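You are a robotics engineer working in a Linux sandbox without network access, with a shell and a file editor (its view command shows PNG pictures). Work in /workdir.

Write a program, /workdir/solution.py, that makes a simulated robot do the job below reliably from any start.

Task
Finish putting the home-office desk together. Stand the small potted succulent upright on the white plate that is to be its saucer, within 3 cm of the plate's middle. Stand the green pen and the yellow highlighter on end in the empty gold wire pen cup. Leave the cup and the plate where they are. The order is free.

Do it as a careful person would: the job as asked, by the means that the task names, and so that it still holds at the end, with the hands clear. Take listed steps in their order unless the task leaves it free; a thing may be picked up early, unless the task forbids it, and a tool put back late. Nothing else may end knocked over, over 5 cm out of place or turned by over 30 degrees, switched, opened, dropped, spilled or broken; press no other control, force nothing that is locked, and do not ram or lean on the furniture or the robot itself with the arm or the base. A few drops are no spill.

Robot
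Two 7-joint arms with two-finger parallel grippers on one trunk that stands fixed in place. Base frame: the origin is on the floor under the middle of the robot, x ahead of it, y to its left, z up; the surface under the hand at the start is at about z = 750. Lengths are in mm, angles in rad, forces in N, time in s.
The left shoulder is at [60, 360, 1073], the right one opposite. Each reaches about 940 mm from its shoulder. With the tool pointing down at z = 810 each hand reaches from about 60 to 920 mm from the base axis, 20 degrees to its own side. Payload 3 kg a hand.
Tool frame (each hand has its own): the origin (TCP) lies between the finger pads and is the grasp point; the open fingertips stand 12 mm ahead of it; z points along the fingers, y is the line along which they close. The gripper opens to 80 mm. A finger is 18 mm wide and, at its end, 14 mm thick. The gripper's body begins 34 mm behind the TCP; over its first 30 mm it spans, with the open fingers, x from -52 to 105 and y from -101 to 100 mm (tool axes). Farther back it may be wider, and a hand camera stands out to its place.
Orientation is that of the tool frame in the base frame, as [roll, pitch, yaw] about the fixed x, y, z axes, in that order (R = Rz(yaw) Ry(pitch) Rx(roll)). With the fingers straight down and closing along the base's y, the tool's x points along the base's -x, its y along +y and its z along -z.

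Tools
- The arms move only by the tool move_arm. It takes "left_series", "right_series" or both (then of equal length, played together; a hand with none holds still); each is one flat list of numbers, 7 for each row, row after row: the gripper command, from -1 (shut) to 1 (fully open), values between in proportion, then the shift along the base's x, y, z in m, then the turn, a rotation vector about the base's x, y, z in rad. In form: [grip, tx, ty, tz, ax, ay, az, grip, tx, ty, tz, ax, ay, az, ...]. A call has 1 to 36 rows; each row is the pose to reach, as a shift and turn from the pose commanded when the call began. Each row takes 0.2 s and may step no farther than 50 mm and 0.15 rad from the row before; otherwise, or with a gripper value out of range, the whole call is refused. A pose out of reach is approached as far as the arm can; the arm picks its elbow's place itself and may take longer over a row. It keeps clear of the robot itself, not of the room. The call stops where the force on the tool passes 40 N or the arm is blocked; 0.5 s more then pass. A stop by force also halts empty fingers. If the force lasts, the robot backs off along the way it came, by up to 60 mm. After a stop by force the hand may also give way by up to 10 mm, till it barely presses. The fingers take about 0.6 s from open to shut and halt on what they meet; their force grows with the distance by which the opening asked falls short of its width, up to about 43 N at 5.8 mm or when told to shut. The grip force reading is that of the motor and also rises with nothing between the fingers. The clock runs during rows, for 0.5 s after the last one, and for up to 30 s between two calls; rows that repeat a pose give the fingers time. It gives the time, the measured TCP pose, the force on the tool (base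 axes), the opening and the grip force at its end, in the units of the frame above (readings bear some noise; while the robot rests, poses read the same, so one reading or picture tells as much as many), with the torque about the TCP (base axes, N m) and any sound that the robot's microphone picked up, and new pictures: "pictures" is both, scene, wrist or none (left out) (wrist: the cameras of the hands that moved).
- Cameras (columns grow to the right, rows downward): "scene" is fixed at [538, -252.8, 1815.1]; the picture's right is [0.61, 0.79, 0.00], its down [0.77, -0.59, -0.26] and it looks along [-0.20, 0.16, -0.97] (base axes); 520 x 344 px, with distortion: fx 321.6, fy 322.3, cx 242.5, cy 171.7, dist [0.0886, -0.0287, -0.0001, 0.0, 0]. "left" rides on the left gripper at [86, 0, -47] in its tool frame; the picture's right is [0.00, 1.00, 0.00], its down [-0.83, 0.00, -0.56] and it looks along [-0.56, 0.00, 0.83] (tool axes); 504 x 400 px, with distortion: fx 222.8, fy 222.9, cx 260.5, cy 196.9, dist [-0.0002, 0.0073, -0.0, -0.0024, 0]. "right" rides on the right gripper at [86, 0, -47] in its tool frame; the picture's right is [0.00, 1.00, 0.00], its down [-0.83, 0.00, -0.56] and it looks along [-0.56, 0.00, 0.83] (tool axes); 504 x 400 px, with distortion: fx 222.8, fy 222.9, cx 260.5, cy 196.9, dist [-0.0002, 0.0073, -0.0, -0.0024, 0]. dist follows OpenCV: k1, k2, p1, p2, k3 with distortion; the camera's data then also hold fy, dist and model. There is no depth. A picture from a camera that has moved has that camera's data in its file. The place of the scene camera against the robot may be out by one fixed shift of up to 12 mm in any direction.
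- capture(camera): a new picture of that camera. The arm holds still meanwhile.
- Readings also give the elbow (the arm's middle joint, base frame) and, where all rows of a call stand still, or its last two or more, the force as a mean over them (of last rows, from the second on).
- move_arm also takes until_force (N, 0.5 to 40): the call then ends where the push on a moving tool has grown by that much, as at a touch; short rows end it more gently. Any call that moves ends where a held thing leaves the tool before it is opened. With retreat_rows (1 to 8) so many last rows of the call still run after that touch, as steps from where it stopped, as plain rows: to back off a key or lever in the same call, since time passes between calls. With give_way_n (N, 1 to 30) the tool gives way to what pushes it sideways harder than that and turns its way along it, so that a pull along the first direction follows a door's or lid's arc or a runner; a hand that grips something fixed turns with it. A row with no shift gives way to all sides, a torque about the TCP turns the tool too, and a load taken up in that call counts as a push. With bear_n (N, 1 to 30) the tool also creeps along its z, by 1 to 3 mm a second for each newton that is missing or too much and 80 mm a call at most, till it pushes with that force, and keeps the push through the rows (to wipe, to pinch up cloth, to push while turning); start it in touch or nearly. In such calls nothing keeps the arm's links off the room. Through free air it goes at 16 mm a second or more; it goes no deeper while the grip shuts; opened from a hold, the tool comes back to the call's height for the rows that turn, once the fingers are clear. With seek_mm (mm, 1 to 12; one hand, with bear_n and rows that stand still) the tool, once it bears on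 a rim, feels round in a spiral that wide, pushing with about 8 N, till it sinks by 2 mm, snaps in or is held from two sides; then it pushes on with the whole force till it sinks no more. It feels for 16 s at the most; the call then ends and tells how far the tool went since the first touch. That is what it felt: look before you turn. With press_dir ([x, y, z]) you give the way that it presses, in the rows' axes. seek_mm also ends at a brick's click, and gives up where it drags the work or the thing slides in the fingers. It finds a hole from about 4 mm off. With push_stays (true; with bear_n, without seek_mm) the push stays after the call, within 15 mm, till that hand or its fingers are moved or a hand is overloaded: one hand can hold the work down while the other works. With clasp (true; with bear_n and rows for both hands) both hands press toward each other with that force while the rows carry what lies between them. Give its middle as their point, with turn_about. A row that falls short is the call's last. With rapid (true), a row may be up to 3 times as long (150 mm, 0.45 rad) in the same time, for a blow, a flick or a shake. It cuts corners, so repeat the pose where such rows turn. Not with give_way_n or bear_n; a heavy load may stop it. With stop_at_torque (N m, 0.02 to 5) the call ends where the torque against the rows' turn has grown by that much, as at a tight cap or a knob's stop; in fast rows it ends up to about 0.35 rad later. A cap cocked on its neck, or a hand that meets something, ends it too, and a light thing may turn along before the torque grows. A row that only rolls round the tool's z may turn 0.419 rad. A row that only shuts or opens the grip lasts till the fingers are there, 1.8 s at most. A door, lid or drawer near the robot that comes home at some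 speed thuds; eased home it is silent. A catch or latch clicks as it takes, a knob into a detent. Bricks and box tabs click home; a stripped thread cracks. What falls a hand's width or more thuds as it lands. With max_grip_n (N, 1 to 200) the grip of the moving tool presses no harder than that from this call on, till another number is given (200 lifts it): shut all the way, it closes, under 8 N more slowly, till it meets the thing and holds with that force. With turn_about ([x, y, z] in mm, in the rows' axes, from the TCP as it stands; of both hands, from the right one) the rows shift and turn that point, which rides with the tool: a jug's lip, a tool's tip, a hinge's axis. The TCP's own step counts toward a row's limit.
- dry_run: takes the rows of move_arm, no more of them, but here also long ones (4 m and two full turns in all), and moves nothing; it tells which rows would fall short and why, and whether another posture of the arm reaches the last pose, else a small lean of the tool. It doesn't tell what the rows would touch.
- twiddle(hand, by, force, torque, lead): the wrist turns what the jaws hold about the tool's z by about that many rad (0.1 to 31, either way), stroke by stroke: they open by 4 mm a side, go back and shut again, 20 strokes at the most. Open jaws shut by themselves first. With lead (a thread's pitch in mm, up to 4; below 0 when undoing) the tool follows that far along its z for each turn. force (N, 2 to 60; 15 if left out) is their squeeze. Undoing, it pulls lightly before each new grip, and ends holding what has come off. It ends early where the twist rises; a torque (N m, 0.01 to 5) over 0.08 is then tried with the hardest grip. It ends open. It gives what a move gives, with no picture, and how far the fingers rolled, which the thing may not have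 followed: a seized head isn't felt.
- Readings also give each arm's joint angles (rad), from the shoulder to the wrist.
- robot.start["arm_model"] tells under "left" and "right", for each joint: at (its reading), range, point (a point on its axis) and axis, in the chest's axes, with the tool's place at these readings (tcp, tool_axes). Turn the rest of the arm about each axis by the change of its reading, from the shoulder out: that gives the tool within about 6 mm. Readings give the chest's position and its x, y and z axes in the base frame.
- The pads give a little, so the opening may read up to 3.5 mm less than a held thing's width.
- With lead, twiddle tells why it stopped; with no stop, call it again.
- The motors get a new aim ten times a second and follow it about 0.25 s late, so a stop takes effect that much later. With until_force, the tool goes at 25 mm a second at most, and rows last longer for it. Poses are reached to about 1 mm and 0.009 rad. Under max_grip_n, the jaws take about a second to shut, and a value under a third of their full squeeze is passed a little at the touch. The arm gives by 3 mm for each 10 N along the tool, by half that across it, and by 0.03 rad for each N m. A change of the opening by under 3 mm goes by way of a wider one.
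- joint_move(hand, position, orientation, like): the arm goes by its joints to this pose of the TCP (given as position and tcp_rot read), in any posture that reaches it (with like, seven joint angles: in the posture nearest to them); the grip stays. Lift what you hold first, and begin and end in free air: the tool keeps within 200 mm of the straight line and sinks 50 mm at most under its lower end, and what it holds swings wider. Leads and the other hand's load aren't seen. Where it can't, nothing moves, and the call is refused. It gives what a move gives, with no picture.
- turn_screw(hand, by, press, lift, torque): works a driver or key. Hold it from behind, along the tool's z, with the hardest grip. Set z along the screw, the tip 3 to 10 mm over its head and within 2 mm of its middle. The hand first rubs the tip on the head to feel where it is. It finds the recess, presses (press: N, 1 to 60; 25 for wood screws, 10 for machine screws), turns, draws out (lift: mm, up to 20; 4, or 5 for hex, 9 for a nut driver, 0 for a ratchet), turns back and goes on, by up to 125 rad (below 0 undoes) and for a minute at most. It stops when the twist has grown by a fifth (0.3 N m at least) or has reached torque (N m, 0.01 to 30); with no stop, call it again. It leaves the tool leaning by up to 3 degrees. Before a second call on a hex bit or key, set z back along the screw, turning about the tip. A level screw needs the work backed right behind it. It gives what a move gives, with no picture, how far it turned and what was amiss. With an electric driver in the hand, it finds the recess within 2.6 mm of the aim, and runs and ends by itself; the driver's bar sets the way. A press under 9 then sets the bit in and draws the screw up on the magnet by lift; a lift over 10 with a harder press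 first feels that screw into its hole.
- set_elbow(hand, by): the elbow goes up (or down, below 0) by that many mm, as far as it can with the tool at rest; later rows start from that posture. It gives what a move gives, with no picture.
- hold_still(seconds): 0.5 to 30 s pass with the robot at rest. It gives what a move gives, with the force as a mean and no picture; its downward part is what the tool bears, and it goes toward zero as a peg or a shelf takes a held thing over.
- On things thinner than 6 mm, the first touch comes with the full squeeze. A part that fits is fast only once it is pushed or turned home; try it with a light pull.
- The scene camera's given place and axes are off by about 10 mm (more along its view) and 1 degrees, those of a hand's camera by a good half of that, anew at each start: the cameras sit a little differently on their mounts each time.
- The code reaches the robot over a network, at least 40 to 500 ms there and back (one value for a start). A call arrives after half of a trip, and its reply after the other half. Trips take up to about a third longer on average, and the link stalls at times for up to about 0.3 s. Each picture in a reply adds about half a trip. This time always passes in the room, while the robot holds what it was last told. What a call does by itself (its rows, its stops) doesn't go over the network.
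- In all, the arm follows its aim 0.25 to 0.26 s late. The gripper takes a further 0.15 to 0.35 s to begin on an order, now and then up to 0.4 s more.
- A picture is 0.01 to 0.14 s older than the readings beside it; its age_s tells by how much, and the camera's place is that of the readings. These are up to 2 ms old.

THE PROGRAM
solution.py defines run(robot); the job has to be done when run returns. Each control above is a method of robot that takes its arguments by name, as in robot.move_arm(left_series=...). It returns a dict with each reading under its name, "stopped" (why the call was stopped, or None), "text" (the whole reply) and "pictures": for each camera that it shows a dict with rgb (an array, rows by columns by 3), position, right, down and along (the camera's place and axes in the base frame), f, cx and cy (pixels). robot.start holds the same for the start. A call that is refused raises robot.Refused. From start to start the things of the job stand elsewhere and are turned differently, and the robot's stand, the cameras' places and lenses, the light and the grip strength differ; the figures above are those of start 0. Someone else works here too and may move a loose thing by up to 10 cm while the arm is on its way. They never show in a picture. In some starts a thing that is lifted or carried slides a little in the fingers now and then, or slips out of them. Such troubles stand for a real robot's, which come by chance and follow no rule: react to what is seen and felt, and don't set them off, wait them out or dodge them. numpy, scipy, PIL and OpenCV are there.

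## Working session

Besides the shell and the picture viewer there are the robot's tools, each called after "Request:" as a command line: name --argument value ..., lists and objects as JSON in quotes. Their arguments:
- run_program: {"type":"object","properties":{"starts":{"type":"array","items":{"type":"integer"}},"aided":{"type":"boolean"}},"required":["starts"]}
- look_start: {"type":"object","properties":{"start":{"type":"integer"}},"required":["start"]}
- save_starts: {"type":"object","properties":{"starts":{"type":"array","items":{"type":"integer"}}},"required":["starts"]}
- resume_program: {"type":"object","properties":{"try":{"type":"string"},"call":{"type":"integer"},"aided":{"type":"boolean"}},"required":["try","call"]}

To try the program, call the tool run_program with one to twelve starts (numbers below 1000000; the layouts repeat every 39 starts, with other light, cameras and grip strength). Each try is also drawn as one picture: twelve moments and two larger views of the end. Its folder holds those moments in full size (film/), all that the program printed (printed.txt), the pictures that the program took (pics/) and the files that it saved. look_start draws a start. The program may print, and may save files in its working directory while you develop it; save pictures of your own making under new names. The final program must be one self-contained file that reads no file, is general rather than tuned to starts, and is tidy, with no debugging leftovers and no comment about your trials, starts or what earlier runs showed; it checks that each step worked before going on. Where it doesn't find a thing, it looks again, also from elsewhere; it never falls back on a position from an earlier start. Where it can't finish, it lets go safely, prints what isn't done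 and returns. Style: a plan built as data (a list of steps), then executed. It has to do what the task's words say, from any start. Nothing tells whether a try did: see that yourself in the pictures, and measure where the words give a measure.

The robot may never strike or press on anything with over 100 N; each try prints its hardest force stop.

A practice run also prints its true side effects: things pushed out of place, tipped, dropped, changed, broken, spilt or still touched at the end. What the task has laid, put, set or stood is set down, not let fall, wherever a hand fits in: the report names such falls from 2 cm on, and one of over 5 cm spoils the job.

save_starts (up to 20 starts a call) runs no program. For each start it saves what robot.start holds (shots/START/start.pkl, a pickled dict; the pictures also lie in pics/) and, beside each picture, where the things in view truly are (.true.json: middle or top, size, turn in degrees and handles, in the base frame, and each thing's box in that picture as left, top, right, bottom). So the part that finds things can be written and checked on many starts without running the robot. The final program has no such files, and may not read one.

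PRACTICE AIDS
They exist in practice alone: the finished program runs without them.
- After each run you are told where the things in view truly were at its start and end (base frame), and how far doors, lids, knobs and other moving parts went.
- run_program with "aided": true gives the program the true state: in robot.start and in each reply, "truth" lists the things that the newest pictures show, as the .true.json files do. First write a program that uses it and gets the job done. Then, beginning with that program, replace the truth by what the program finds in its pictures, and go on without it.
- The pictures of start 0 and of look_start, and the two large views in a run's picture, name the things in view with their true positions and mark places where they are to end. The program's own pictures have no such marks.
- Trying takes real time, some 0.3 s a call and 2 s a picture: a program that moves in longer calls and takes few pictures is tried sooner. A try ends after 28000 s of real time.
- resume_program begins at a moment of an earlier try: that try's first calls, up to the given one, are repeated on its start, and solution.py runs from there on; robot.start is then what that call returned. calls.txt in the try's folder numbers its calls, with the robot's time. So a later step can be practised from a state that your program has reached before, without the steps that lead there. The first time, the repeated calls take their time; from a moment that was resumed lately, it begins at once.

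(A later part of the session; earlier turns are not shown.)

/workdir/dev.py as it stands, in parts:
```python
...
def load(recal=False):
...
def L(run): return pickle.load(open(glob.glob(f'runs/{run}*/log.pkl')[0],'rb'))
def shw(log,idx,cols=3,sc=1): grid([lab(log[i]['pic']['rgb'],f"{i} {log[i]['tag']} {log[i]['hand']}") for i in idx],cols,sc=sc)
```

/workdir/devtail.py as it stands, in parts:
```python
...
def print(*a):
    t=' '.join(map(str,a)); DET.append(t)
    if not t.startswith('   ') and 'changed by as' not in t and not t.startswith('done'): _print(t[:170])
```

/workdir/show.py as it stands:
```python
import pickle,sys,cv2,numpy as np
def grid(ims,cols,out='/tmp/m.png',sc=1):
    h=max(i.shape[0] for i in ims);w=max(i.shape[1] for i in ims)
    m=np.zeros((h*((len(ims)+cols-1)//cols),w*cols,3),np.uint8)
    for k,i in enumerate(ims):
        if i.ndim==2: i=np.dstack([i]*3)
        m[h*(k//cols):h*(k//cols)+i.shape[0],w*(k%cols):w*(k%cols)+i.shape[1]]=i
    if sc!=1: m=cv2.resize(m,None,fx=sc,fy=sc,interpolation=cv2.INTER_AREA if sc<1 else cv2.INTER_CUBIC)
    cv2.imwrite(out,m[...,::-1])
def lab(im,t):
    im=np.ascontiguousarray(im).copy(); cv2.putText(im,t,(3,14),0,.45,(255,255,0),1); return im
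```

```bash
cd /workdir && cat src/f_steps.py src/g_plan.py && cat rimtest.py devtail.py build.py dev.py
```

```text
# ---------------------------------------------------------------- the succulent

PLANT_GRIP = 90.0  # the height of the grasp over the pot's foot
POT_LIFT = 37.0  # enough to clear the plate's rim
POT = np.array([(*42 * unit(a), z) for a in np.linspace(0, 2 * np.pi, 24) for z in (-PLANT_GRIP, 10)])


def off_centre(work):
    return np.linalg.norm(work.places[SUCCULENT] - work.places[PLATE])


def plant_grasp(work, heading, tilt):
    """The pose that holds the rosette at its base; the pot itself is as wide as the fingers open."""
    base = np.interp(off_centre(work), (20, 80, 125, 135), (PLATE_FLOOR, PLATE.height, PLATE.height, 0))
    return np.append(lift(work.places[SUCCULENT], base + PLANT_GRIP + 8 * tilt), [heading, tilt])


def askew(work, heading):
    """A cost for closing the fingers across the plate's rim, on which the pot may stand tilted."""
    outward = work.places[SUCCULENT] - work.places[PLATE]
    return 10 * abs(outward @ unit(heading + np.pi / 2)) / off_centre(work) if 25 < off_centre(work) < 170 else 0


def plant_view(grasp):
    """The pose from which the camera looks down on the succulent."""
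    return np.append(grasp[:3] + np.append(-30 * unit(grasp[3]), 120), [grasp[3], 0])


def carry_options(work, hand, joints, start):
    """Low routes from the start to over the plate: straight, or round what stands between."""
    end = np.append(work.places[PLATE], start[2:])
    aside = np.append(np.cross((end - start)[:3], UP), [0, 0])
    obstacles = work.obstacles(hand, but=(SUCCULENT, PLATE))
    pot = POT @ tool_axes(start)
    for bend in (0, 0.2, -0.2, 0.4, -0.4):
        goals = [(start + end) / 2 + bend * aside, end] if bend else [end]
        yield work.rehearse(hand, joints, route(start, goals), OPEN, obstacles, pot)[0] + 4 * abs(bend), goals


def plant_options(work):
    """Ways to take the succulent and carry it to the plate: cost, hand and grasp."""
    for hand, turn, tilt in itertools.product(work.hands, np.radians(np.arange(-90, 91, 30)), (0, 0.25)):
        grasp = plant_grasp(work, np.pi + turn, tilt)
        over = plant_view(grasp)
        goals = [at_height(hand.pose, TRAVEL), at_height(over, TRAVEL), over, raised(grasp, 55), grasp]
        obstacles = work.obstacles(hand, but=(SUCCULENT,))
        cost, joints = work.rehearse(hand, hand.read("joint angles"), route(hand.pose, goals), OPEN, obstacles)
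        if cost < np.inf:
            cost += min(map(cost_of, carry_options(work, hand, joints, raised(grasp, POT_LIFT))))
            yield cost + abs(turn) + 8 * tilt + askew(work, grasp[3]), hand, grasp


def pick_plant(work):
    """Grasps the succulent, looking again on the way down; gives the hand."""
    hand, grasp = cheapest(plant_options(work), "reach the succulent")
    hand.opening = OPEN
    hand.travel(at_height(plant_view(grasp), TRAVEL), plant_view(grasp))
    for look in range(4):
        shift = work.refind(hand, SUCCULENT)
        if shift > 25:
            raise Trouble("the succulent has been moved")
        grasp = plant_grasp(work, *grasp[3:])
        if look and shift < 4:
            break
        hand.move(raised(grasp, 55))
    hand.feel(grasp, 3, step=4)
    if hand.pose[2] > grasp[2] + 15 or work.refind(hand, SUCCULENT) > 16:
        raise Trouble("the fingers did not get round the succulent")
    hand.take(SUCCULENT, 22)
    for _ in range(4):
        if hand.read("width") > SUCCULENT.widths[1]:  # a finger is on the pot's rim
            hand.grip(OPEN)
            hand.move(raised(hand.pose, 6))
            hand.take(SUCCULENT, 22)
    hand.check_hold()
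    return hand


def place_plant(work):
    hand = pick_plant(work)
    start = at_height(hand.pose, DESK + PLANT_GRIP + POT_LIFT)
    hand.move(start, step=10)
    for _ in range(4):
        hand.check_hold()
        goals, = cheapest(carry_options(work, hand, hand.read("joint angles"), at_height(hand.pose, start[2])),
                          "carry the succulent to the plate")
        hand.move(*goals, step=16)
        shift = work.refind(hand, PLATE, hidden=hand.pose[:3] + POT)
        if shift == np.inf:
            break
        if shift < 8:
            hand.feel(np.append(lift(work.places[PLATE], PLANT_GRIP - 2), start[3:]), 2, step=2)
            hand.release(OPEN)
            return
    raise Trouble("the plate is not where it was")


def plant_placed(work):
    return work.knows(SUCCULENT) and work.knows(PLATE) and off_centre(work) < 18


# ---------------------------------------------------------------- the pens

ENTRY = 150.0  # how far over its standing pose a stick begins to go straight down
RELEASE = 10.0  # how much wider than a stick the fingers open at the cup


def stick_grasp(stick, place, grip, near_heading, tilt):
    """The pose that holds a lying stick near one end, with the camera over the other end."""
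    heading = near_heading + wrap(place[2] + (np.pi if grip > 0 else 0) - near_heading)
    height = 12 * np.cos(tilt) + 9 * abs(np.sin(tilt)) + 1.0
    return np.append(lift(place[:2] + grip * unit(place[2]), height), [heading, tilt])


def ends_in_hand(stick, place, pose):
    """The ends of a lying stick in the axes of the tool at this pose, once the fingers have centred it."""
    return (stick.outline(place)[[0, -1]] - pose[:3]) @ tool_axes(pose) * [1, 0, 1]


def free_end(ends):
    return max(ends, key=np.linalg.norm)


def standing_pose(stick, ends, xy, heading):
    """The pose that stands a held stick on the cup's floor, leaning a little toward the hand."""
    way = free_end(ends) - ends.mean(axis=0)
    pose = np.array([0, 0, 0, heading, np.arctan2(way[2], way[0]) - np.pi / 2 - stick.lean])
    pose[:3] = lift(xy, CUP_FLOOR) - tool_axes(pose) @ free_end(ends)
    return pose


def cup_view(work, hand, heading):
    """The pose from which the camera looks past a held stick into the cup."""
    aside = 70 * unit(heading + np.pi / 2)
    if aside @ (hand.arm.pivots[0, :2] - work.places[CUP]) < 0:
        aside = -aside
    return np.array([*work.places[CUP] + aside, TRAVEL, heading, -0.15])


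def standing_options(work, hand, joints, start, stick, ends):
    """Ways from the start into the cup: from each side, the best spot on or just over its floor."""
    obstacles = work.obstacles(hand, but=(stick,))
    axis = np.linspace(*ends, 14)
    width = 2 * stick.radius + RELEASE
    offsets = [offset for offset in patch(24, 6).reshape(-1, 2) if np.linalg.norm(offset) < 27]
    for heading in np.radians(np.arange(60, 271, 30)):
        spots = []
        for offset in offsets:
            pose = standing_pose(stick, ends, work.places[CUP] + offset, heading)
            descent = swept([raised(pose, z) for z in (0, 20, 45)], axis)
            miss = offset - stick.berth  # a stick that leans along the wall, not toward it, slides round the rim
            cost = np.linalg.norm(miss) / 4 + abs(miss @ unit(heading + np.pi / 2)) / 4
            cost += crowding(descent, obstacles, stick.radius)
            spots += [(cost + 0.55 * gap, raised(pose, gap)) for gap in (0, 4, 8, 14)]
        best = np.inf, None
        for cost, pose in sorted(spots, key=cost_of):
            if cost < best[0]:
                best = min(best, (cost + work.room([pose], width, obstacles), pose), key=cost_of)
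        cost, pose = best
        if cost < np.inf:
            poses = route(start, [cup_view(work, hand, heading), raised(pose, ENTRY), pose])
            yield cost + work.rehearse(hand, joints, poses, width, obstacles)[0], pose


def stick_options(work, stick):
    """Ways to take a lying stick: cost, hand, its joint angles once lifted, the place of the grip and the grasp."""
    place = work.places[stick]
    for hand, grip in itertools.product(work.hands, stick.grips):
        obstacles = work.obstacles(hand, but=(stick,))
        for heading in headings_like(stick_grasp(stick, place, grip, np.pi, 0)[3]):
            for tilt in np.arange(stick.tilt, 0.81, 0.15):
                grasp = stick_grasp(stick, place, grip, heading, tilt)
                high = at_height(grasp, TRAVEL)
                poses = route(hand.pose, [at_height(hand.pose, TRAVEL), high, grasp, high])
                cost, joints = work.rehearse(hand, hand.read("joint angles"), poses, 2 * stick.radius + 26, obstacles)
                if cost < np.inf:
                    yield cost + 16 * (tilt - stick.tilt), hand, joints, grip, grasp


def plan_stick(work, stick):
    """The hand, place of the grip, heading and tilt that suit both the grasp and the way into the cup."""
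    options = []
    for cost, hand, joints, grip, grasp in sorted(stick_options(work, stick), key=cost_of):
        if len(options) < 3 or min(map(cost_of, options)) == np.inf:
            ends = ends_in_hand(stick, work.places[stick], grasp)
            onward = standing_options(work, hand, joints, at_height(grasp, TRAVEL), stick, ends)
            options.append((cost + min(map(cost_of, onward), default=np.inf), hand, grip, *grasp[3:]))
    return cheapest(options, f"take the {stick.name} to the cup")


def pick_stick(work, stick):
    """Grasps the stick, looking again on the way down; gives the hand and the stick's ends in its axes."""
    hand, grip, heading, tilt = plan_stick(work, stick)

    def grasp():
        return stick_grasp(stick, work.places[stick], grip, heading, tilt)

    hand.opening = 2 * stick.radius + 26
    hand.travel(at_height(grasp(), TRAVEL), raised(grasp(), 130))
    for height in (70, 22):
        if work.refind(hand, stick) > 20:
            raise Trouble(f"the {stick.name} is not where it was")
        hand.move(raised(grasp(), height), step=5, until_force=5)
    if work.refind(hand, stick) > 10:
        raise Trouble(f"the {stick.name} has been moved")
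    hand.feel(grasp(), 4)
    if hand.pose[2] > grasp()[2] + 2.5 or work.refind(hand, stick) > 10:
        raise Trouble(f"the fingers did not get round the {stick.name}")
    hand.take(stick, 30)
    hand.check_hold()
    return hand, ends_in_hand(stick, work.places[stick], hand.pose)


def bring_over_cup(work, hand, stick, ends):
    """Takes the held stick over the cup; gives the pose that stands it there, or None if the cup has moved."""
    hand.travel()
    hand.check_hold()
    pose, = cheapest(standing_options(work, hand, hand.read("joint angles"), hand.pose, stick, ends), "reach the cup")
    hand.move(cup_view(work, hand, pose[3]))
    cup = work.places[CUP]
    shift = work.refind(hand, CUP)
    if shift == np.inf:
        raise Trouble("the cup is not where it was")
    if shift > 10:
        return None
    pose[:2] += (work.places[CUP] - cup) / 2
    hand.move(raised(pose, ENTRY))
    hand.check_hold()
    return pose


def lower_stick(hand, pose, ends):
    hand.feel(pose, 2, step=4)
    hand.check_hold()
    if swept([hand.pose], free_end(ends))[0, 2] > DESK + CUP_FLOOR + 17:
        raise Trouble(f"the {hand.held.name} met something on its way into the cup")


def cup_is_round(work, hand):
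    """Whether the camera, close by the cup's wall, shows the cup round the lowered stick."""
    place, score = CUP.fit(hand.look(), work.places[CUP])
    return score > CUP.still_there and np.linalg.norm(place - work.places[CUP]) < 18


def stand_stick(work, stick):
    hand, gripped = pick_stick(work, stick)
    work.handled.add(stick)
    at_first = markings(hand.look(), hand.frame, stick, gripped)
    hand.move(raised(hand.pose, 40), step=12)
    hand.check_hold()
    ends, lowered_before = gripped, False
    for _ in range(6):
        pose = bring_over_cup(work, hand, stick, ends)
        if pose is None:
            lowered_before = False
            continue
        seen, fit = slid(hand.look(), hand.frame, stick, gripped, at_first)
        if fit > 0.5 and abs(seen - ends).max() > 5:
            ends = seen
            continue
        lower_stick(hand, pose, ends)
        if lowered_before or cup_is_round(work, hand):
            hand.release(2 * stick.radius + RELEASE)
            return
        lowered_before = True  # the cup counts as in place if it shows there once more from above
    raise Trouble(f"the {stick.name} did not go into the cup")


# ---------------------------------------------------------------- the plan

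TURN = 5  # after so many tries a step lets the others go first
TRIES = 4 * TURN


@dataclass(eq=False)
class Step:
    goal: str
    needs: tuple  # the things that must have been found
    do: Callable
    done: Callable


PLAN = [
    Step("stand the succulent on the plate", (SUCCULENT, PLATE), place_plant, plant_placed),
    Step("stand the highlighter in the cup", (HIGHLIGHTER, CUP),
         lambda work: stand_stick(work, HIGHLIGHTER), lambda work: HIGHLIGHTER in work.in_cup),
    Step("stand the pen in the cup", (PEN, CUP),
         lambda work: stand_stick(work, PEN), lambda work: PEN in work.in_cup),
]


def carry_out(work, step):
    missing = [thing.name for thing in step.needs if not work.knows(thing)]
    if missing:
        raise Stuck(f"could not find the {' and the '.join(missing)}")
    step.do(work)


def attempt(work, what, action, times=1):
    """Runs the action until it goes through, at most so many times; gives its last trouble, or None."""
    last = None
    for _ in range(times):
        try:
            action()
            return None
        except (Trouble, work.robot.Refused) as trouble:
            print(f"{what}: {trouble}")
            last = trouble
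    return last


def run(robot):
    work = Workplace(robot)
    tries = dict.fromkeys(PLAN, 0)
    attempt(work, "check the cameras", work.calibrate, times=3)
    while True:
        attempt(work, "look over the desk", work.survey, times=3)
        left = [step for step in PLAN if tries[step] < TRIES and not step.done(work)]
        if not left:
            break
        step = min(left, key=lambda step: tries[step] // TURN)
        trouble = attempt(work, step.goal, lambda: carry_out(work, step))
        tries[step] += TURN if isinstance(trouble, Stuck) else 1
        for hand in work.hands:
            attempt(work, "let go", hand.let_go, times=2)
            attempt(work, "clear the hands", hand.park, times=2)
    for step in PLAN:
        print(f"{'done' if step.done(work) else 'not done'}: {step.goal}")

_take=Hand.take
def take(self,thing,force):
    _take(self,thing,force); _print('take z',self.pose[2].round(),'hd',np.degrees(self.pose[3]).round(),'w',self.read('width'),self.side[0])
Hand.take=take
del PLAN[1:]
def say(tag):
    t=TRUTH['potted succulent']; p=np.array(TRUTH['side plate']['centre']); c=np.array(t['centre']); _print(tag,'off',np.linalg.norm((c-p)[:2]).round(),(c-p)[:2],'z',c[2],'tilt',t.get('tilt'))
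_run2=run
def run(robot):
    rng=np.random.default_rng(int(robot.start['left_position'][0]*10))
    work=Workplace(robot); work.calibrate()
    for d in OFFS:
        work.survey(); say('before')
        try:
            hand=pick_plant(work); start=at_height(hand.pose,DESK+PLANT_GRIP+POT_LIFT); hand.move(start,step=10)
            goal=np.append(work.places[PLATE]+d*unit(rng.uniform(0.3,2.2)),start[2:]); hand.move(goal,step=16)
            hand.feel(at_height(goal,838),2,step=2); hand.release(OPEN)
        except Trouble as t: _print('setup',str(t)[:80]); [h.let_go() for h in work.hands]
        [h.park() for h in work.hands]
        for k in range(5):
            work.survey(); say(f'd={d} est {off_centre(work):.0f}' if work.knows(SUCCULENT) else 'lost')
            if plant_placed(work) or not work.knows(SUCCULENT): break
            attempt(work,'x',lambda:place_plant(work))
            for h in work.hands: h.let_go(); h.park()
    pickle.dump(LOG,open('log.pkl','wb')); open('det.txt','w').write('\n'.join(DET))
OFFS=(60,80,100,118)


import pickle, time
VERB=False; DET=[]; LOG=[]; TRUTH={}; T0=time.time()
np.set_printoptions(precision=2,suppress=True,linewidth=200)
_look=Hand.look
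def look(self):
    import sys
    r=self.robot.capture(camera=self.side); pic=r['pictures'][self.side]
    for t in r.get('truth',[]):
        if 'centre' in t and 'size' in t: TRUTH[t['name']]=t
    f=sys._getframe(1); tag=f.f_code.co_name
    ends=f.f_locals.get('gripped') if tag=='stand_stick' else None
    if tag=='refind': tag='re_'+f.f_back.f_locals['thing'].name.split()[-1]
    LOG.append(dict(tag=tag,ends=ends,held=self.held and self.held.name,hand=self.side,pic=pic,pose=self.frame[:2],p5=self.pose,width=float(self.read('width')),err=self.camera_error,T=dict(TRUTH),time=self.reading['time'],in_cup={k.name:v for k,v in WORK[0].in_cup.items()},places={k.name:v for k,v in WORK[0].places.items()}))
    return self.view(pic,self.frame)
Hand.look=look
_play=Hand.play
def play(self,poses,**o):
    pred=self.arm.follow(self.read('joint angles'),poses)
    r=_play(self,poses,**o)
    q=self.read('joint angles')
    if VERB or r or pred is None or abs(pred[0][-1]-q).max()>.15: print(f"{self.reading['time']:.0f} {self.side[0]} n={len(poses)}",poses[-1].round(1),'err',(self.pose-poses[-1])[:3].round(1),'w',self.read('width'),'F',self.read('ft_force'),'q',q,'dq',None if pred is None else abs(pred[0][-1]-q).max().round(2),(r or '')[:75])
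    return r
Hand.play=play
_ref=Workplace.refind
def refind(self,hand,thing,**k):
    r=_ref(self,hand,thing,**k); DET.append(f'{len(LOG)-1} refind {thing.name} {self.places[thing]} {r:.1f}'); return r
Workplace.refind=refind
_st=standing
def standing(v,s,c):
    r=_st(v,s,c); DET.append(f'{len(LOG)-1} standing {s.name} {r[0][0]} {r[0][1]} {r[1]:.2f}'); return r
_slid=slid
def slid(v,f,s,e,m):
    r=_slid(v,f,s,e,m); DET.append(f'{len(LOG)-1} slid {(r[0]-e).ravel()} {r[1]:.2f} w {f[2]}'); return r
_cr=cup_is_round
def cup_is_round(w,h):
    r=_cr(w,h); DET.append(f'{len(LOG)-1} cup round {r} pose {h.pose}'); return r
_sv=Workplace.survey
def survey(self):
    _sv(self); DET.append(f'{len(LOG)-1} survey '+' '.join(f'{k.name[-5:]} {v.round(1)}' for k,v in self.places.items()))
    key=len(self.in_cup)
    if EXTRA and key not in SEEN and CUP in self.places:
        SEEN.add(key); extra(self)
EXTRA=False; SEEN=set()
def extra(self):
    hand=self.hands[0]
    for o in ((20,165),(-40,125),(-90,0),(-40,-125),(20,-165))+(((20,-85),(-20,0),(20,85)) if not self.handled else ()):
        hand.travel(np.array([*self.places[CUP]+o,TRAVEL,np.pi,0.1])); hand.look()
    hand.park()
Workplace.survey=survey
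WORK=[]
_init=Workplace.__init__
def init(self,robot): _init(self,robot); WORK.append(self)
Workplace.__init__=init
_run=run
def run(robot):
    try: _run(robot)
    finally:
        _print('t',WORK[0].hands[0].reading['time'],end=' ')
        pickle.dump(LOG,open('log.pkl','wb')); open('det.txt','w').write('\n'.join(DET)); print('real',round(time.time()-T0))
_print=print
def print(*a):
    t=' '.join(map(str,a)); DET.append(t)
    if not t.startswith('   ') and 'changed by as' not in t and not t.startswith('done'): _print(t[:170])
import glob,sys
s=''.join(open(f).read() for f in sorted(glob.glob('/workdir/src/*.py')))
if 'dev' in sys.argv: s+=open('/workdir/devtail.py').read()
open('/workdir/solution.py','w').write(s); compile(s,'s','exec')
import glob,time,os
exec(''.join(open(f).read() for f in sorted(glob.glob('/workdir/src/*.py'))))
from show import *
np.set_printoptions(precision=1,suppress=True,linewidth=170)
def load(recal=False):
    S=[]; sh=pickle.load(open('shift.pkl','rb'))
    for f in sorted(glob.glob('runs/006*/data.pkl')):
        d=pickle.load(open(f,'rb')); s=int(f.split('start')[1][:-9]); T={}
        for c in ['scene','left','right']:
            for t in json.load(open(f'shots/{s}/pics/000_{c}.true.json'))['things']:
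                if 'centre' in t and 'size' in t: T[t['name']]=t
        if recal:
            for h in ['left','right']: sh[f,h]=camera_error([(e['pic'],*e['pose'],e['width']) for e in d['log'] if e['hand']==h and e['tag'] in('survey','v2','v4')])[0]
        for e in d['log']:
            e['s']=s; e['err']=sh[f,e['hand']]; e['T']=dict(T)
            if e['tag'] in('pot','plate','pen','highlighter','cup','cup_lo'): e['T']=d['truth']
            S.append(e)
    if recal: pickle.dump(sh,open('shift.pkl','wb'))
    return S
import json
def u8(x,lo,hi): return np.clip((x-lo)/(hi-lo)*255,0,255).astype(np.uint8)
def vw(e):
    v=View(e['pic'],e['err']); v.hide_hand(*e['pose'],e['width']); return v
TH={'potted succulent':SUCCULENT,'side plate':PLATE,'pen cup':CUP,'pen':PEN,'highlighter':HIGHLIGHTER}
def L(run): return pickle.load(open(glob.glob(f'runs/{run}*/log.pkl')[0],'rb'))
def shw(log,idx,cols=3,sc=1): grid([lab(log[i]['pic']['rgb'],f"{i} {log[i]['tag']} {log[i]['hand']}") for i in idx],cols,sc=sc)
```

```bash
cd /workdir && cat src/c_find.py && ls runs | tail -30
```

```text
# ---------------------------------------------------------------- finding things

CUP_INSIDE = 38.0  # the radius within its rim
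CUP_FLOOR = 3.0
PLATE_FLOOR = 6.0
MAP_STEP = 2.5
MAP = np.stack(np.meshgrid(np.arange(150, 850, MAP_STEP), np.arange(-650, 650, MAP_STEP), indexing="ij"), -1)


def patch(reach, step):
    """A square grid of offsets."""
    ticks = np.arange(-reach, reach + step / 2, step)
    return np.stack(np.meshgrid(ticks, ticks, indexing="ij"), -1)


def peaks(view, image, height, shapes, count=5):
    """The places on the desk where the image looks most like one of the shapes, each with that shape's index."""
    flat = view.read(image * view.inside, MAP, height)
    answers = np.array([cv2.filter2D(flat, -1, np.float32(shape)) for shape in shapes])
    best = answers.max(axis=0)
    tops = np.argwhere(best == cv2.dilate(best, np.ones((17, 17))))
    tops = tops[np.argsort(-best[tuple(tops.T)])[:count]]
    return [(MAP[i, j], answers[:, i, j].argmax()) for i, j in tops]


def contrast(inner, outer):
    """A shape that measures a region against its surroundings."""
    return inner / inner.sum() - (outer & ~inner) / (outer & ~inner).sum()


@dataclass(eq=False)
class Round:
    """A round thing, told by blots of colour and by the circles of its edges. Its place is x, y."""
    name: str
    radius: float
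    height: float
    blots: tuple  # each: image, limit of its values, radius, height
    circles: tuple  # each: image, radius, height, offsets from the radius, their weights
    sure: float  # the score from which it counts as found
    still_there: float  # the score that will do where it was last seen, since the hand may hide much of it
    widths: tuple = ()  # the range of the opening when it is held

    def score(self, view, xy):
        ways = unit(np.linspace(0, 2 * np.pi, 72, endpoint=False)).T
        total = 0
        for image, radius, height, taps, weights in self.circles:
            places = xy[..., None, None, :] + ways[:, None] * (radius + np.array(taps))[:, None]
            uv = view.project(lift(places, height))
            signal = np.tanh(sample(getattr(view, image), uv) @ weights)
            seen = sample(view.inside, uv).min(axis=-1)
            total = total + (signal * seen).mean(axis=-1) / np.maximum(seen.mean(axis=-1), 0.7)
        return total / len(self.circles)

    def outline(self, xy):
        return lift(xy + self.radius * unit(np.linspace(0, 2 * np.pi, 24)).T, self.height / 2)

    def fit(self, view, xy):
        places = xy + patch(16, 2).reshape(-1, 2)
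        return climb(lambda p: self.score(view, p), places[self.score(view, places).argmax()], [1, 1])

    def search(self, view):
        places = []
        for image, limit, radius, height in self.blots:
            distance = np.linalg.norm(patch(radius + 20, MAP_STEP), axis=-1)
            shape = contrast(distance < radius, distance < radius + 20)
            places += peaks(view, np.clip(getattr(view, image), -limit, limit), height, [shape])
        return [self.fit(view, xy) for xy, _ in places]


@dataclass(eq=False)
class Stick:
    """A pen, told by its bands of colour. Its place is x, y and the heading it lies in."""
    name: str
    length: float
    radius: float
    bands: tuple  # each: an image, and the stretches from the middle where that image is high
    sure: float  # the score from which it counts as found on the desk
    still_there: float
    sure_in_cup: float
    grips: tuple  # where it may be held, from its middle
    tilt: float  # the hand's least tilt at the grasp, which later keeps the palm over the cup's rim
    berth: tuple  # where its foot is to stand, from the cup's middle
    lean: float  # how far it leans toward the hand when it is let go

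    @property
    def widths(self):
        return 2 * self.radius - 5, 2 * self.radius + 5

    @staticmethod
    def within(stations, stretches):
        return np.any([(stations > a) & (stations < b) for a, b in stretches], axis=0)

    def score(self, view, middle, way, step=1.5, bands=None):
        """How well the picture shows it with this middle and direction (0..1)."""
        stations = np.arange(-self.length / 2 - 10, self.length / 2 + 10, step)
        across = np.array([-2.2, -1.4, -0.65, 0, 0.65, 1.4, 2.2])
        side = np.cross(way, middle - view.place)
        side *= self.radius / np.linalg.norm(side, axis=-1, keepdims=True)
        skin = np.array([(1, s, a, np.sqrt(max(1 - a * a, 0))) for s in stations for a in across])
        uv = view.project(skin @ np.stack([middle, way, side, np.cross(way, side)], axis=-2))
        seen = sample(view.inside, uv)
        total = 0
        for image, stretches in self.bands[:bands]:
            model = np.outer(self.within(stations, stretches), abs(across) < 1).ravel()
            values = sample(getattr(view, image), uv)
            values = (values - ((values * seen).sum(-1) / (seen.sum(-1) + 1))[..., None]) * seen
            total += (values * model).mean(-1) / model.std() / np.sqrt((values ** 2).mean(-1) + 0.05 ** 2)
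        return total / len(self.bands[:bands])

    def outline(self, pose):
        return lift(pose[:2] + np.outer(np.linspace(-0.5, 0.5, 24) * self.length, unit(pose[2])), self.radius)

    def fit(self, view, pose):
        def lying(p):
            return self.score(view, lift(p[:2], self.radius), np.append(unit(p[2] / 60), 0))
        best, score = climb(lying, pose * [1, 1, 60], [3, 3, 3])
        return best / [1, 1, 60], score

    def search(self, view):
        image, stretches = self.bands[0]
        headings = np.linspace(0, 2 * np.pi, 48, endpoint=False)
        offsets = patch(MAP_STEP * 32, MAP_STEP)
        shapes = []
        for heading in headings:
            along, aside = offsets @ unit(heading), abs(offsets @ unit(heading + np.pi / 2))
            shapes.append(contrast(self.within(along, stretches) & (aside < self.radius),
                                   (abs(along) < self.length / 2 + 8) & (aside < self.radius + 8)))
        found = []
        for xy, k in peaks(view, np.clip(getattr(view, image), 0, 0.6), self.radius, shapes, 4):
            coloured = (stretches[0][0] + stretches[-1][1]) * unit(headings[k])
            found += [self.fit(view, np.append(xy, headings[k])),
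                      self.fit(view, np.append(xy + coloured, headings[k] + np.pi))]
        return found


def standing(views, stick, cup):
    """The foot and the top of a stick that stands in the cup, and how well the views show it so."""
    def ends(p):
        foot, at_rim = lift(cup + p[..., :2], CUP_FLOOR), lift(cup + p[..., 2:], CUP.height)
        return foot, (at_rim - foot) / np.linalg.norm(at_rim - foot, axis=-1, keepdims=True)

    def score(p, sign, step):
        foot, way = ends(p)
        outside = np.maximum(np.linalg.norm(p.reshape(*p.shape[:-1], 2, 2), axis=-1) + stick.radius - 42, 0).sum(-1)
        return np.mean([stick.score(view, foot + way * stick.length / 2, sign * way, step, bands=1)
                        for view in views], axis=0) - outside / 50

    feet, rims = (grid[np.linalg.norm(grid, axis=-1) < 36] for grid in (patch(30, 12), patch(36, 6)))
    tries = np.array([np.append(foot, rim) for foot in feet for rim in rims])
    best, fit = max((climb(lambda p: score(p, sign, 2), tries[k], [4, 4, 3, 3]) for sign in (1, -1)
                     for k in np.argsort(-score(tries, sign, 9))[:2]), key=lambda found: found[1])
    foot, way = ends(best)
    return np.array([foot, foot + way * stick.length]), fit


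def markings(view, frame, stick, ends):
    """The changes of colour along a held stick, were its ends at these places in the tool's axes."""
    place, axes, _ = frame
    line = np.linspace(ends[..., 0, :], ends[..., 1, :], int(2 * stick.length), axis=-2)
    facing = np.cross([0, 1, 0], ends[..., 1, :] - ends[..., 0, :])[..., None, :]
    facing *= np.sign(facing @ axes.T @ (view.place - place))[..., None] * stick.radius / stick.length
    points = (line + facing)[..., None, :] + np.outer([-0.3, 0, 0.3], [0, stick.radius, 0])
    uv = view.project(points @ axes.T + place)
    colour = sample(view.leaf, uv).mean(axis=-1)
    seen = sample(view.inside, uv).min(axis=-1) > 0.99
    return gaussian_filter1d(np.diff(colour) * seen[..., 1:] * seen[..., :-1], 1.5)


def slid(view, frame, stick, ends, at_first):
    """Where a stick gripped with these ends and markings now is in the tool's axes, and how well that fits."""
    way = (ends[1] - ends[0]) / stick.length

    def moved(p):
        shift = p[..., :1] * way + p[..., 1:2] * np.cross(way, [0, 1, 0])
        turn = Rotation.from_rotvec(p[..., 2:] * [0, 0.01, 0]).as_matrix()
        return ends @ np.swapaxes(turn, -1, -2) + shift[..., None, :]

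    def score(p):
        likeness = markings(view, frame, stick, moved(p)) @ at_first / (at_first @ at_first)
        return likeness - np.linalg.norm(p / [200, 50, 400], axis=-1)

    tries = np.array(list(itertools.product(range(-15, 16), (-4, 0, 4), range(-48, 49, 4))), float)
    best, fit = climb(score, tries[score(tries).argmax()], [0.5, 1, 2])
    return moved(best), fit


def spot(view, thing):
    """Where the thing lies in this view and how well it shows; None unless it shows well and nearly whole."""
    place, score = max(thing.search(view), key=lambda found: found[1])
    whole = sample(view.inside, view.project(thing.outline(place))).mean() > 0.7
    return (place, score) if whole and score > thing.sure else None


SUCCULENT = Round("succulent", radius=42, height=120,
                  blots=(("dark", 2, 38, 90), ("foliage", 0.15, 38, 90)),
                  circles=(("light", 36, 74, (-1.5, 1.5), (-1.5, 1.5)), ("light", 36, 88, (-14, 14), (-1, 1)),
                           ("foliage", 36, 88, (-26, -14, 16), (5, 5, -10))),
                  sure=0.56, still_there=0.34, widths=(60, 72))
PLATE = Round("plate", radius=99, height=20,
              blots=(("leaf", 0.025, 99, 19),),
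              circles=(("leaf", 99, 19, (-14, -8, 8, 14), (20, 20, -20, -20)), ("light", 99, 19, (-2, 2), (6, -6))),
              sure=0.42, still_there=0.29)
CUP = Round("pen cup", radius=43, height=103,
            blots=(("yellow", 0.9, 37, 3),),
            circles=(("yellow", 41.5, 101.5, (-4, 0, 4), (-2, 4, -2)), ("yellow", 37, 3, (-5, 7), (3, -3))),
            sure=0.33, still_there=0.23)
PEN = Stick("green pen", length=142, radius=4.8,
            bands=(("emerald", ((-61, -14), (-11, 20.5))), ("dark", ((-61, 58),))),
            sure=0.6, still_there=0.5, sure_in_cup=0.18, grips=(-51, 47), tilt=0.3, berth=(0, 0), lean=0.09)
HIGHLIGHTER = Stick("yellow highlighter", length=122, radius=8.3,
                    bands=tuple((image, ((-52, 16.5), (20.5, 61))) for image in ("lemon", "yellow")),
                    sure=0.72, still_there=0.67, sure_in_cup=0.46, grips=(-50, 50), tilt=0.5, berth=(20, 0), lean=0.04)
STICKS = (HIGHLIGHTER, PEN)
THINGS = (SUCCULENT, PLATE, CUP, *STICKS)
013_start45
013_start52
013_start57
013_start60
013_start61
013_start62
013_start63
013_start64
014_start78
014_start79
014_start80
014_start81
014_start82
014_start83
014_start85
014_start86
014_start87
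014_start88
014_start89
014_start90
015_start79
015_start84
015_start92
015_start93
015_start94
015_start95
015_start97
015_start98
016_start14
016_start8
```

```bash
cd /workdir && for d in runs/016*; do echo $d; cat $d/printed.txt | cut -c1-200; done; cat start0/pics/000_left.true.json 2>/dev/null | head -5; python - <<'E'
import json
for t in json.load(open('shots/8/pics/000_scene.true.json'))['things']:
    if 'succ' in t['name'] or 'plate' in t['name']: print(t)
E
```

```text
runs/016_start14
before off 336.0 [ 96. 322.] z 810.0 tilt 0
take z 838.0 hd 180.0 w 69.3 l
d=60 est 46 off 48.0 [-1. 48.] z 821.0 tilt 9
take z 852.0 hd 90.0 w 69.1 l
126 l n=5 [ 431.5 -320.9  877.     1.6   -0. ] err [ 1.1 -1.5  1.1] w 34.2 F [ 1.3 -0.1  0.9] q [ 0.96  0.99  0.18  1.05 -0.17  1.11 -0.43] dq 0.02 stopped in row 5 (left
x: left hand: stopped in row 5 (left hand): the held thing left the tool; the commanded pose is now the measured one
d=60 est 25 off 26.0 [ 5. 26.] z 816.0 tilt 0
take z 847.0 hd 180.0 w 69.5 l
d=60 est 5 off 2.0 [-2.  1.] z 816.0 tilt 0
before off 2.0 [-2.  1.] z 816.0 tilt 0
take z 847.0 hd 180.0 w 69.2 r
d=80 est 55 off 61.0 [-4. 61.] z 823.0 tilt 17
take z 866.0 hd 90.0 w 65.8 l
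316 l n=5 [ 429.2 -318.8  877.     1.6    0. ] err [ 1.3  1.1 -1.8] w 32.0 F [-1.   0.5  0.3] q [ 0.94  0.97  0.21  1.09 -0.19  1.1  -0.41] dq 0.01 stopped in row 5 (left
x: left hand: stopped in row 5 (left hand): the held thing left the tool; the commanded pose is now the measured one
d=80 est 35 off 36.0 [ 0. 36.] z 816.0 tilt 0
take z 850.0 hd 90.0 w 68.9 l
d=80 est 2 off 4.0 [2. 3.] z 816.0 tilt 0
before off 4.0 [2. 3.] z 816.0 tilt 0
take z 848.0 hd 180.0 w 69.3 r
d=100 est 258 off 181.0 [ 71. 167.] z 790.0 tilt 90
x: the succulent has been moved
d=100 est 258 off 181.0 [ 71. 167.] z 790.0 tilt 90
x: the succulent has been moved
d=100 est 258 off 181.0 [ 71. 167.] z 790.0 tilt 90
x: the succulent has been moved
d=100 est 257 off 181.0 [ 71. 167.] z 790.0 tilt 90
x: the succulent has been moved
d=100 est 255 off 181.0 [ 71. 167.] z 790.0 tilt 90
x: the succulent has been moved
before off 181.0 [ 71. 167.] z 790.0 tilt 90
setup the succulent has been moved
d=118 est 258 off 181.0 [ 71. 167.] z 790.0 tilt 90
x: the succulent has been moved
d=118 est 257 off 181.0 [ 71. 167.] z 790.0 tilt 90
x: the succulent has been moved
d=118 est 257 off 181.0 [ 71. 167.] z 790.0 tilt 90
x: the succulent has been moved
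d=118 est 258 off 181.0 [ 71. 167.] z 790.0 tilt 90
x: the succulent has been moved
d=118 est 257 off 181.0 [ 71. 167.] z 790.0 tilt 90
x: the succulent has been moved
runs/016_start8
before off 230.0 [ 53. 224.] z 810.0 tilt 0
take z 841.0 hd 180.0 w 69.2 r
d=60 est 39 off 47.0 [35. 32.] z 821.0 tilt 9
take z 853.0 hd 210.0 w 69.4 r
d=60 est 15 off 17.0 [16.  7.] z 816.0 tilt 0
before off 17.0 [16.  7.] z 816.0 tilt 0
take z 846.0 hd 179.0 w 69.2 r
lost off 18.0 [  6. -17.] z 796.0 tilt 90
before off 18.0 [  6. -17.] z 796.0 tilt 90
Traceback (most recent call last):
  File "solution.py", line 1176, in run
    hand=pick_plant(work); start=at_height(hand.pose,DESK+PLANT_GRIP+POT_LIFT); hand.move(start,step=10)
  File "solution.py", line 822, in pick_plant
    hand, grasp = cheapest(plant_options(work), "reach the succulent")
                  ~~~~~~~~^^^^^^^^^^^^^^^^^^^^^^^^^^^^^^^^^^^^^^^^^^^^
  File "solution.py", line 762, in cheapest
    best = min(options, key=cost_of, default=(np.inf,))
  File "solution.py", line 810, in plant_options
    grasp = plant_grasp(work, np.pi + turn, tilt)
  File "solution.py", line 781, in plant_grasp
    base = np.interp(off_centre(work), (20, 80, 125, 135), (PLATE_FLOOR, PLATE.height, PLATE.height, 0))
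                     ~~~~~~~~~~^^^^^^
  File "solution.py", line 776, in off_centre
    return np.linalg.norm(work.places[SUCCULENT] - work.places[PLATE])
                          ~~~~~~~~~~~^^^^^^^^^^^
KeyError: Round(name='succulent', radius=42, height=120, blots=(('dark', 2, 38, 90), ('foliage', 0.15, 38, 90)), circles=(('light', 36, 74, (-1.5, 1.5), (-1.5, 1.5)), ('light', 36, 88, (-14, 14), (-1,
{'name': 'potted succulent', 'centre': [434.0, -160.0, 810.0], 'size': [80.0, 80.0, 120.0], 'yaw': 104.0, 'tilt': 0, 'foot_top_z': [750.0, 870.0], 'box': [258, 139, 294, 184]}
{'name': 'side plate', 'centre': [381.0, -384.0, 760.0], 'size': [200.0, 197.0, 20.0], 'yaw': -173.0, 'tilt': 0, 'foot_top_z': [750.0, 770.0], 'box': [330, 128, 417, 206]}
```

```bash
cd /workdir && python - <<'E'
from dev import *
log=L('016_start14')
for i,e in enumerate(log[:48]):
    t=e['T'].get('potted succulent')
    print(i,e['tag'],e['hand'][0],e['p5'].round(1),e['width'],t and (t['centre'],t['tilt']),e['places'].get('succulent'))
E
grep -n . runs/016_start14/calls.txt | sed -n 1,5p | cut -c1-200
```

```text
0 survey l [ 522.4  237.8 1076.1    3.1    0.5] 80.2 ([523.0, 1.0, 810.0], 0) None
1 survey r [ 516.5 -233.5 1078.3    3.1    0.4] 79.8 ([523.0, 1.0, 810.0], 0) [523.9   3.8]
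2 re_succulent l [555.4   2.7 959.8   3.1  -0. ] 80.2 ([523.0, 1.0, 810.0], 0) [522.9   6.3]
3 re_succulent l [519.9   2.2 896.4   3.1  -0. ] 80.2 ([523.0, 1.0, 810.0], 0) [522.5   0.9]
4 re_succulent l [525.7   2.1 838.2   3.1   0. ] 80.2 ([523.0, 1.0, 810.0], 0) [523.    1.5]
5 survey l [ 521.4  235.4 1079.8    3.1    0.5] 80.1 ([426.0, -273.0, 821.0], 9) None
6 survey r [ 519.9 -235.6 1079.     3.1    0.5] 79.8 ([426.0, -273.0, 821.0], 9) None
7 re_succulent l [ 425.3 -306.2  971.8    1.6   -0. ] 80.1 ([426.0, -273.0, 821.0], 9) [ 425.8 -275.7]
8 re_succulent l [ 425.8 -276.8  906.7    1.6   -0. ] 80.1 ([426.0, -273.0, 821.0], 9) [ 426.7 -275.7]
9 re_succulent l [ 431.9 -282.8  906.4    1.6    0. ] 80.1 ([426.0, -273.0, 821.0], 9) [ 432.4 -283.2]
10 re_succulent l [ 424.1 -280.6  906.3    1.6   -0. ] 80.1 ([426.0, -273.0, 821.0], 9) [ 424.1 -280.4]
11 re_succulent l [ 423.6 -280.1  851.9    1.6   -0. ] 80.1 ([426.0, -273.0, 821.0], 9) [ 423.8 -280.1]
12 survey l [ 519.1  235.  1078.6    3.1    0.4] 80.0 ([432.0, -295.0, 816.0], 0) None
13 survey r [ 519.9 -236.4 1078.3    3.1    0.5] 79.8 ([432.0, -295.0, 816.0], 0) None
14 re_succulent l [ 462.7 -297.2  966.6    3.1   -0. ] 80.0 ([432.0, -295.0, 816.0], 0) [ 433.5 -295.4]
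15 re_succulent l [ 434.4 -292.4  901.9    3.1   -0. ] 80.0 ([432.0, -295.0, 816.0], 0) [ 432.9 -294.1]
16 re_succulent l [ 434.1 -291.1  848.4    3.1    0. ] 80.0 ([432.0, -295.0, 816.0], 0) [ 435.3 -292. ]
17 re_plate l [ 429.6 -320.1  877.2    3.1    0. ] 69.5 ([429.0, -320.0, 846.0], 0) [ 436.7 -292.7]
18 survey l [ 514.4  235.2 1083.2    3.1    0.4] 79.9 ([425.0, -320.0, 816.0], 0) None
19 survey r [ 519.6 -234.  1078.7    3.1    0.4] 79.8 ([425.0, -320.0, 816.0], 0) None
20 survey l [ 521.3  233.6 1078.3    3.1    0.5] 79.9 ([425.0, -320.0, 816.0], 0) None
21 survey r [ 521.4 -233.3 1080.     3.1    0.5] 79.8 ([425.0, -320.0, 816.0], 0) None
22 re_succulent r [ 455.9 -319.1  969.6    3.1   -0. ] 79.8 ([425.0, -320.0, 816.0], 0) [ 425.3 -320.9]
23 re_succulent r [ 426.7 -323.8  903.8    3.1    0.3] 79.8 ([425.0, -320.0, 816.0], 0) [ 426.  -319.4]
24 re_succulent r [ 426.8 -317.4  847.     3.1    0.3] 79.8 ([425.0, -320.0, 816.0], 0) [ 426.6 -320.1]
25 survey l [ 520.7  233.  1077.8    3.1    0.4] 79.9 ([423.0, -260.0, 823.0], 17) None
26 survey r [ 516.1 -233.2 1081.3    3.1    0.5] 79.9 ([423.0, -260.0, 823.0], 17) None
27 re_succulent l [ 421.2 -291.9  976.1    1.6   -0. ] 79.9 ([423.0, -260.0, 823.0], 17) [ 422.7 -264.7]
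28 re_succulent l [ 422.5 -265.5  908.1    1.6    0. ] 79.9 ([423.0, -260.0, 823.0], 17) [ 423.  -265.5]
29 re_succulent l [ 430.6 -272.1  906.     1.6   -0. ] 79.9 ([423.0, -260.0, 823.0], 17) [ 429.3 -273.7]
30 re_succulent l [ 430.3 -275.6  866.3    1.6   -0. ] 79.9 ([423.0, -260.0, 823.0], 17) [ 429.1 -273.7]
31 survey l [ 520.4  233.  1079.8    3.1    0.5] 79.8 ([427.0, -285.0, 816.0], 0) None
32 survey r [ 520.7 -236.4 1079.1    3.1    0.4] 79.9 ([427.0, -285.0, 816.0], 0) None
33 re_succulent l [ 425.9 -315.5  967.     1.6    0. ] 79.8 ([427.0, -285.0, 816.0], 0) [ 427.4 -285.1]
34 re_succulent l [ 427.  -284.   905.6    1.6    0. ] 79.8 ([427.0, -285.0, 816.0], 0) [ 426.9 -284.7]
35 re_succulent l [ 428.8 -285.4  849.8    1.6   -0. ] 79.8 ([427.0, -285.0, 816.0], 0) [ 426.1 -286.3]
36 re_plate l [ 431.4 -319.3  874.9    1.6   -0. ] 68.9 ([431.0, -319.0, 841.0], 0) [ 426.8 -288.4]
37 survey l [ 517.6  231.1 1083.6    3.1    0.5] 80.0 ([429.0, -318.0, 816.0], 0) None
38 survey r [ 521.  -234.3 1077.6    3.1    0.5] 79.9 ([429.0, -318.0, 816.0], 0) None
39 survey l [ 517.8  236.1 1078.5    3.1    0.4] 80.0 ([429.0, -318.0, 816.0], 0) None
40 survey r [ 519.6 -235.3 1075.6    3.1    0.4] 79.9 ([429.0, -318.0, 816.0], 0) None
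41 re_succulent r [ 458.8 -317.5  965.6    3.1    0. ] 79.9 ([429.0, -318.0, 816.0], 0) [ 430.5 -318.9]
42 re_succulent r [ 432.9 -318.5  903.2    3.1    0.2] 79.9 ([429.0, -318.0, 816.0], 0) [ 431.2 -317.5]
43 re_succulent r [ 429.4 -314.8  849.     3.1    0.2] 79.9 ([429.0, -318.0, 816.0], 0) [ 430.9 -316.4]
44 survey l [ 520.9  236.9 1082.9    3.1    0.5] 80.0 ([498.0, -154.0, 790.0], 90) None
45 survey r [ 519.2 -233.6 1077.1    3.1    0.5] 80.2 ([498.0, -154.0, 790.0], 90) [505.4 -73.2]
46 re_succulent l [535.1 -74.2 957.8   3.1   0. ] 80.0 ([498.0, -154.0, 790.0], 90) [505.4 -73.2]
47 survey l [ 517.1  237.1 1079.6    3.1    0.5] 80.0 ([498.0, -154.0, 790.0], 90) None
1:1 2.6 s move_arm
2:2 2.8 s capture
3:3 5.6 s move_arm
4:4 5.8 s capture
5:5 10.8 s move_arm
```

```bash
cd /workdir && python - <<'E'
from dev import *
log=L('016_start14')
shw(log,[44,45,46,25,27,30],3)
print(log[45]['T']['potted succulent'])
E
sed -n 1,128p src/b_view.py
```

```text
{'name': 'potted succulent', 'centre': [498.0, -154.0, 790.0], 'size': [80.0, 80.0, 120.0], 'yaw': 154.0, 'tilt': 90, 'foot_top_z': [742.0, 838.0]}


# ---------------------------------------------------------------- pictures

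def sample(image, uv):
    """The image's values at pixel places of any shape; 0 outside of it."""
    flat = uv.reshape(-1, 2).astype(np.float32)
    padded = np.zeros((-(-len(flat) // 1024) * 1024, 2), np.float32)
    padded[:len(flat)] = flat
    values = cv2.remap(image, padded.reshape(-1, 1024, 2), None, cv2.INTER_LINEAR)
    return values.reshape(len(padded), -1)[:len(flat)].reshape(uv.shape[:-1] + image.shape[2:])


def gradient(image, sigma):
    smooth = cv2.GaussianBlur(image, (0, 0), sigma)
    return np.dstack(np.gradient(smooth)[::-1])


def climb(score, start, steps):
    """The nearest peak of a score, and its height."""
    simplex = np.vstack([start, start + np.diag(steps)])
    result = minimize(lambda x: -score(x), start, method="Nelder-Mead",
                      options=dict(initial_simplex=simplex, xatol=0.02, fatol=1e-4))
    return result.x, -result.fun


def roll_matrix(degrees):
    c, s = unit(np.radians(degrees))
    return np.array([[c, -s, 0], [s, c, 0], [0, 0, 1]])


class View:
    """A picture with its camera; `error` corrects the camera's place (in its own axes) and roll.

    Its brightness and colour images are taken relative to the desk, so that light and colour cast drop out.
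    """

    def __init__(self, picture, error=np.zeros(4)):
        axes = np.column_stack([picture[k] for k in ("right", "down", "along")])
        self.place = np.asarray(picture["position"], float) + axes @ error[:3]
        self.axes = axes @ roll_matrix(error[3])
        self.focal = np.array([picture["f"], picture.get("fy", picture["f"])])
        self.middle = np.array([picture["cx"], picture["cy"]])
        self.dist = np.asarray(picture.get("dist", np.zeros(5)), float)
        rgb = np.asarray(picture["rgb"], np.float32)
        grey = rgb.mean(axis=2)
        desk = np.median(rgb[grey >= np.percentile(grey, 60)], axis=0)
        red, green, blue = np.log(rgb / desk + 0.08).transpose(2, 0, 1)
        self.light = (red + green + blue) / 3
        self.green = green - red
        self.yellow = np.minimum(red, green) - blue
        self.leaf = cv2.GaussianBlur(green - (red + blue) / 2, (0, 0), 0.8)
        self.emerald = np.maximum(self.green - 0.04, 0)
        self.lemon = np.maximum(self.yellow + 2.7 * np.minimum(self.green, 0) + np.minimum(self.light + 0.75, 0), 0)
        self.dark = -self.light
        red, green, _ = np.log(cv2.GaussianBlur(rgb, (0, 0), 1.2) / desk + 0.02).transpose(2, 0, 1)
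        self.foliage = green - red  # shows in nearly black leaves too
        self.inside = np.ones_like(grey)

    def hide(self, points):
        """Leaves what lies behind the hull of these points out of what counts as seen."""
        cv2.fillConvexPoly(self.inside, cv2.convexHull(self.project(points).astype(np.int32)), 0)

    def hide_hand(self, place, axes, width):
        parts = [[(x, side * (width / 2 + y), z) for x in (-10, 10) for y, z in FINGER_OUTLINE] for side in (1, -1)]
        for part in parts + [list(itertools.product([30], (-100, 100), (-36, -50)))]:
            self.hide(np.array(part) @ axes.T + place)

    def pixels(self, local):
        """Where points given in the camera's axes show."""
        depth = local[..., 2]
        x, y = np.moveaxis(np.clip(local[..., :2] / np.maximum(depth, 1)[..., None], -1.6, 1.6), -1, 0)
        k1, k2, p1, p2, k3 = self.dist
        r2 = x * x + y * y
        radial = 1 + r2 * (k1 + r2 * (k2 + r2 * k3))
        bent = np.stack([x * radial + 2 * p1 * x * y + p2 * (r2 + 2 * x * x),
                         y * radial + 2 * p2 * x * y + p1 * (r2 + 2 * y * y)], axis=-1)
        return np.where(depth[..., None] > 1, bent * self.focal + self.middle, -99.0)

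    def project(self, points):
        return self.pixels((points - self.place) @ self.axes)

    def read(self, image, xy, height):
        """The image's values at these places, so high over the desk."""
        return sample(image, self.project(lift(xy, height)))


def pad_outline(width):
    """Points on the outline of the two dark finger pads, and the way it runs there (tool axes)."""
    corners = np.array(PAD_CORNERS, float) + [0, width / 2, 0]
    points, ways = [], []
    for side in (1, -1):
        for a, b in itertools.pairwise(corners * [1, side, 1]):
            points += list(np.linspace(a, b, 10)[2:-2])
            ways += [side * (b - a)] * 6
    return np.array(points), np.array(ways)


def camera_error(shots):
    """How far a hand camera sits off its given place and roll, from where it shows its finger pads.

    Each shot is a picture with the tool's place, its axes and the opening. Also gives the fit (0..1).
    """
    fits = []
    for picture, place, axes, width in shots:
        view = View(picture)
        points, ways = pad_outline(width)
        local = (points @ axes.T + place - view.place) @ view.axes
        run = view.pixels(local + 0.01 * ways @ axes.T @ view.axes) - view.pixels(local)
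        outward = run[:, ::-1] * [1, -1] / np.linalg.norm(run, axis=1)[:, None]
        fits.append((view, local, outward, {blur: gradient(view.light, blur) * blur for blur in (1, 2)}))

    def fit(shot, shift, roll, blur):
        view, local, outward, slopes = shot
        slope = sample(slopes[blur], view.pixels((local - shift) @ roll_matrix(roll)))
        return np.tanh(4 * (slope * outward).sum(-1)).mean(-1)

    across, along = np.arange(-20, 20.1, 1.25), np.arange(-30, 30.1, 2.0)
    shifts = np.stack(np.meshgrid(across, across, along), -1).reshape(-1, 1, 3)
    guess = np.append(shifts[np.argmax(sum(fit(shot, shifts, 0, 2) for shot in fits))], 0)
    errors = []
    for shot in fits:
        error = guess
        for blur in (2, 1):
            error, score = climb(lambda e: fit(shot, e[:3], e[3], blur), error, [0.6, 0.6, 1, 0.5])
        errors.append(np.append(error, score))
    errors = np.median(errors, axis=0)
    return errors[:4], errors[4]
```

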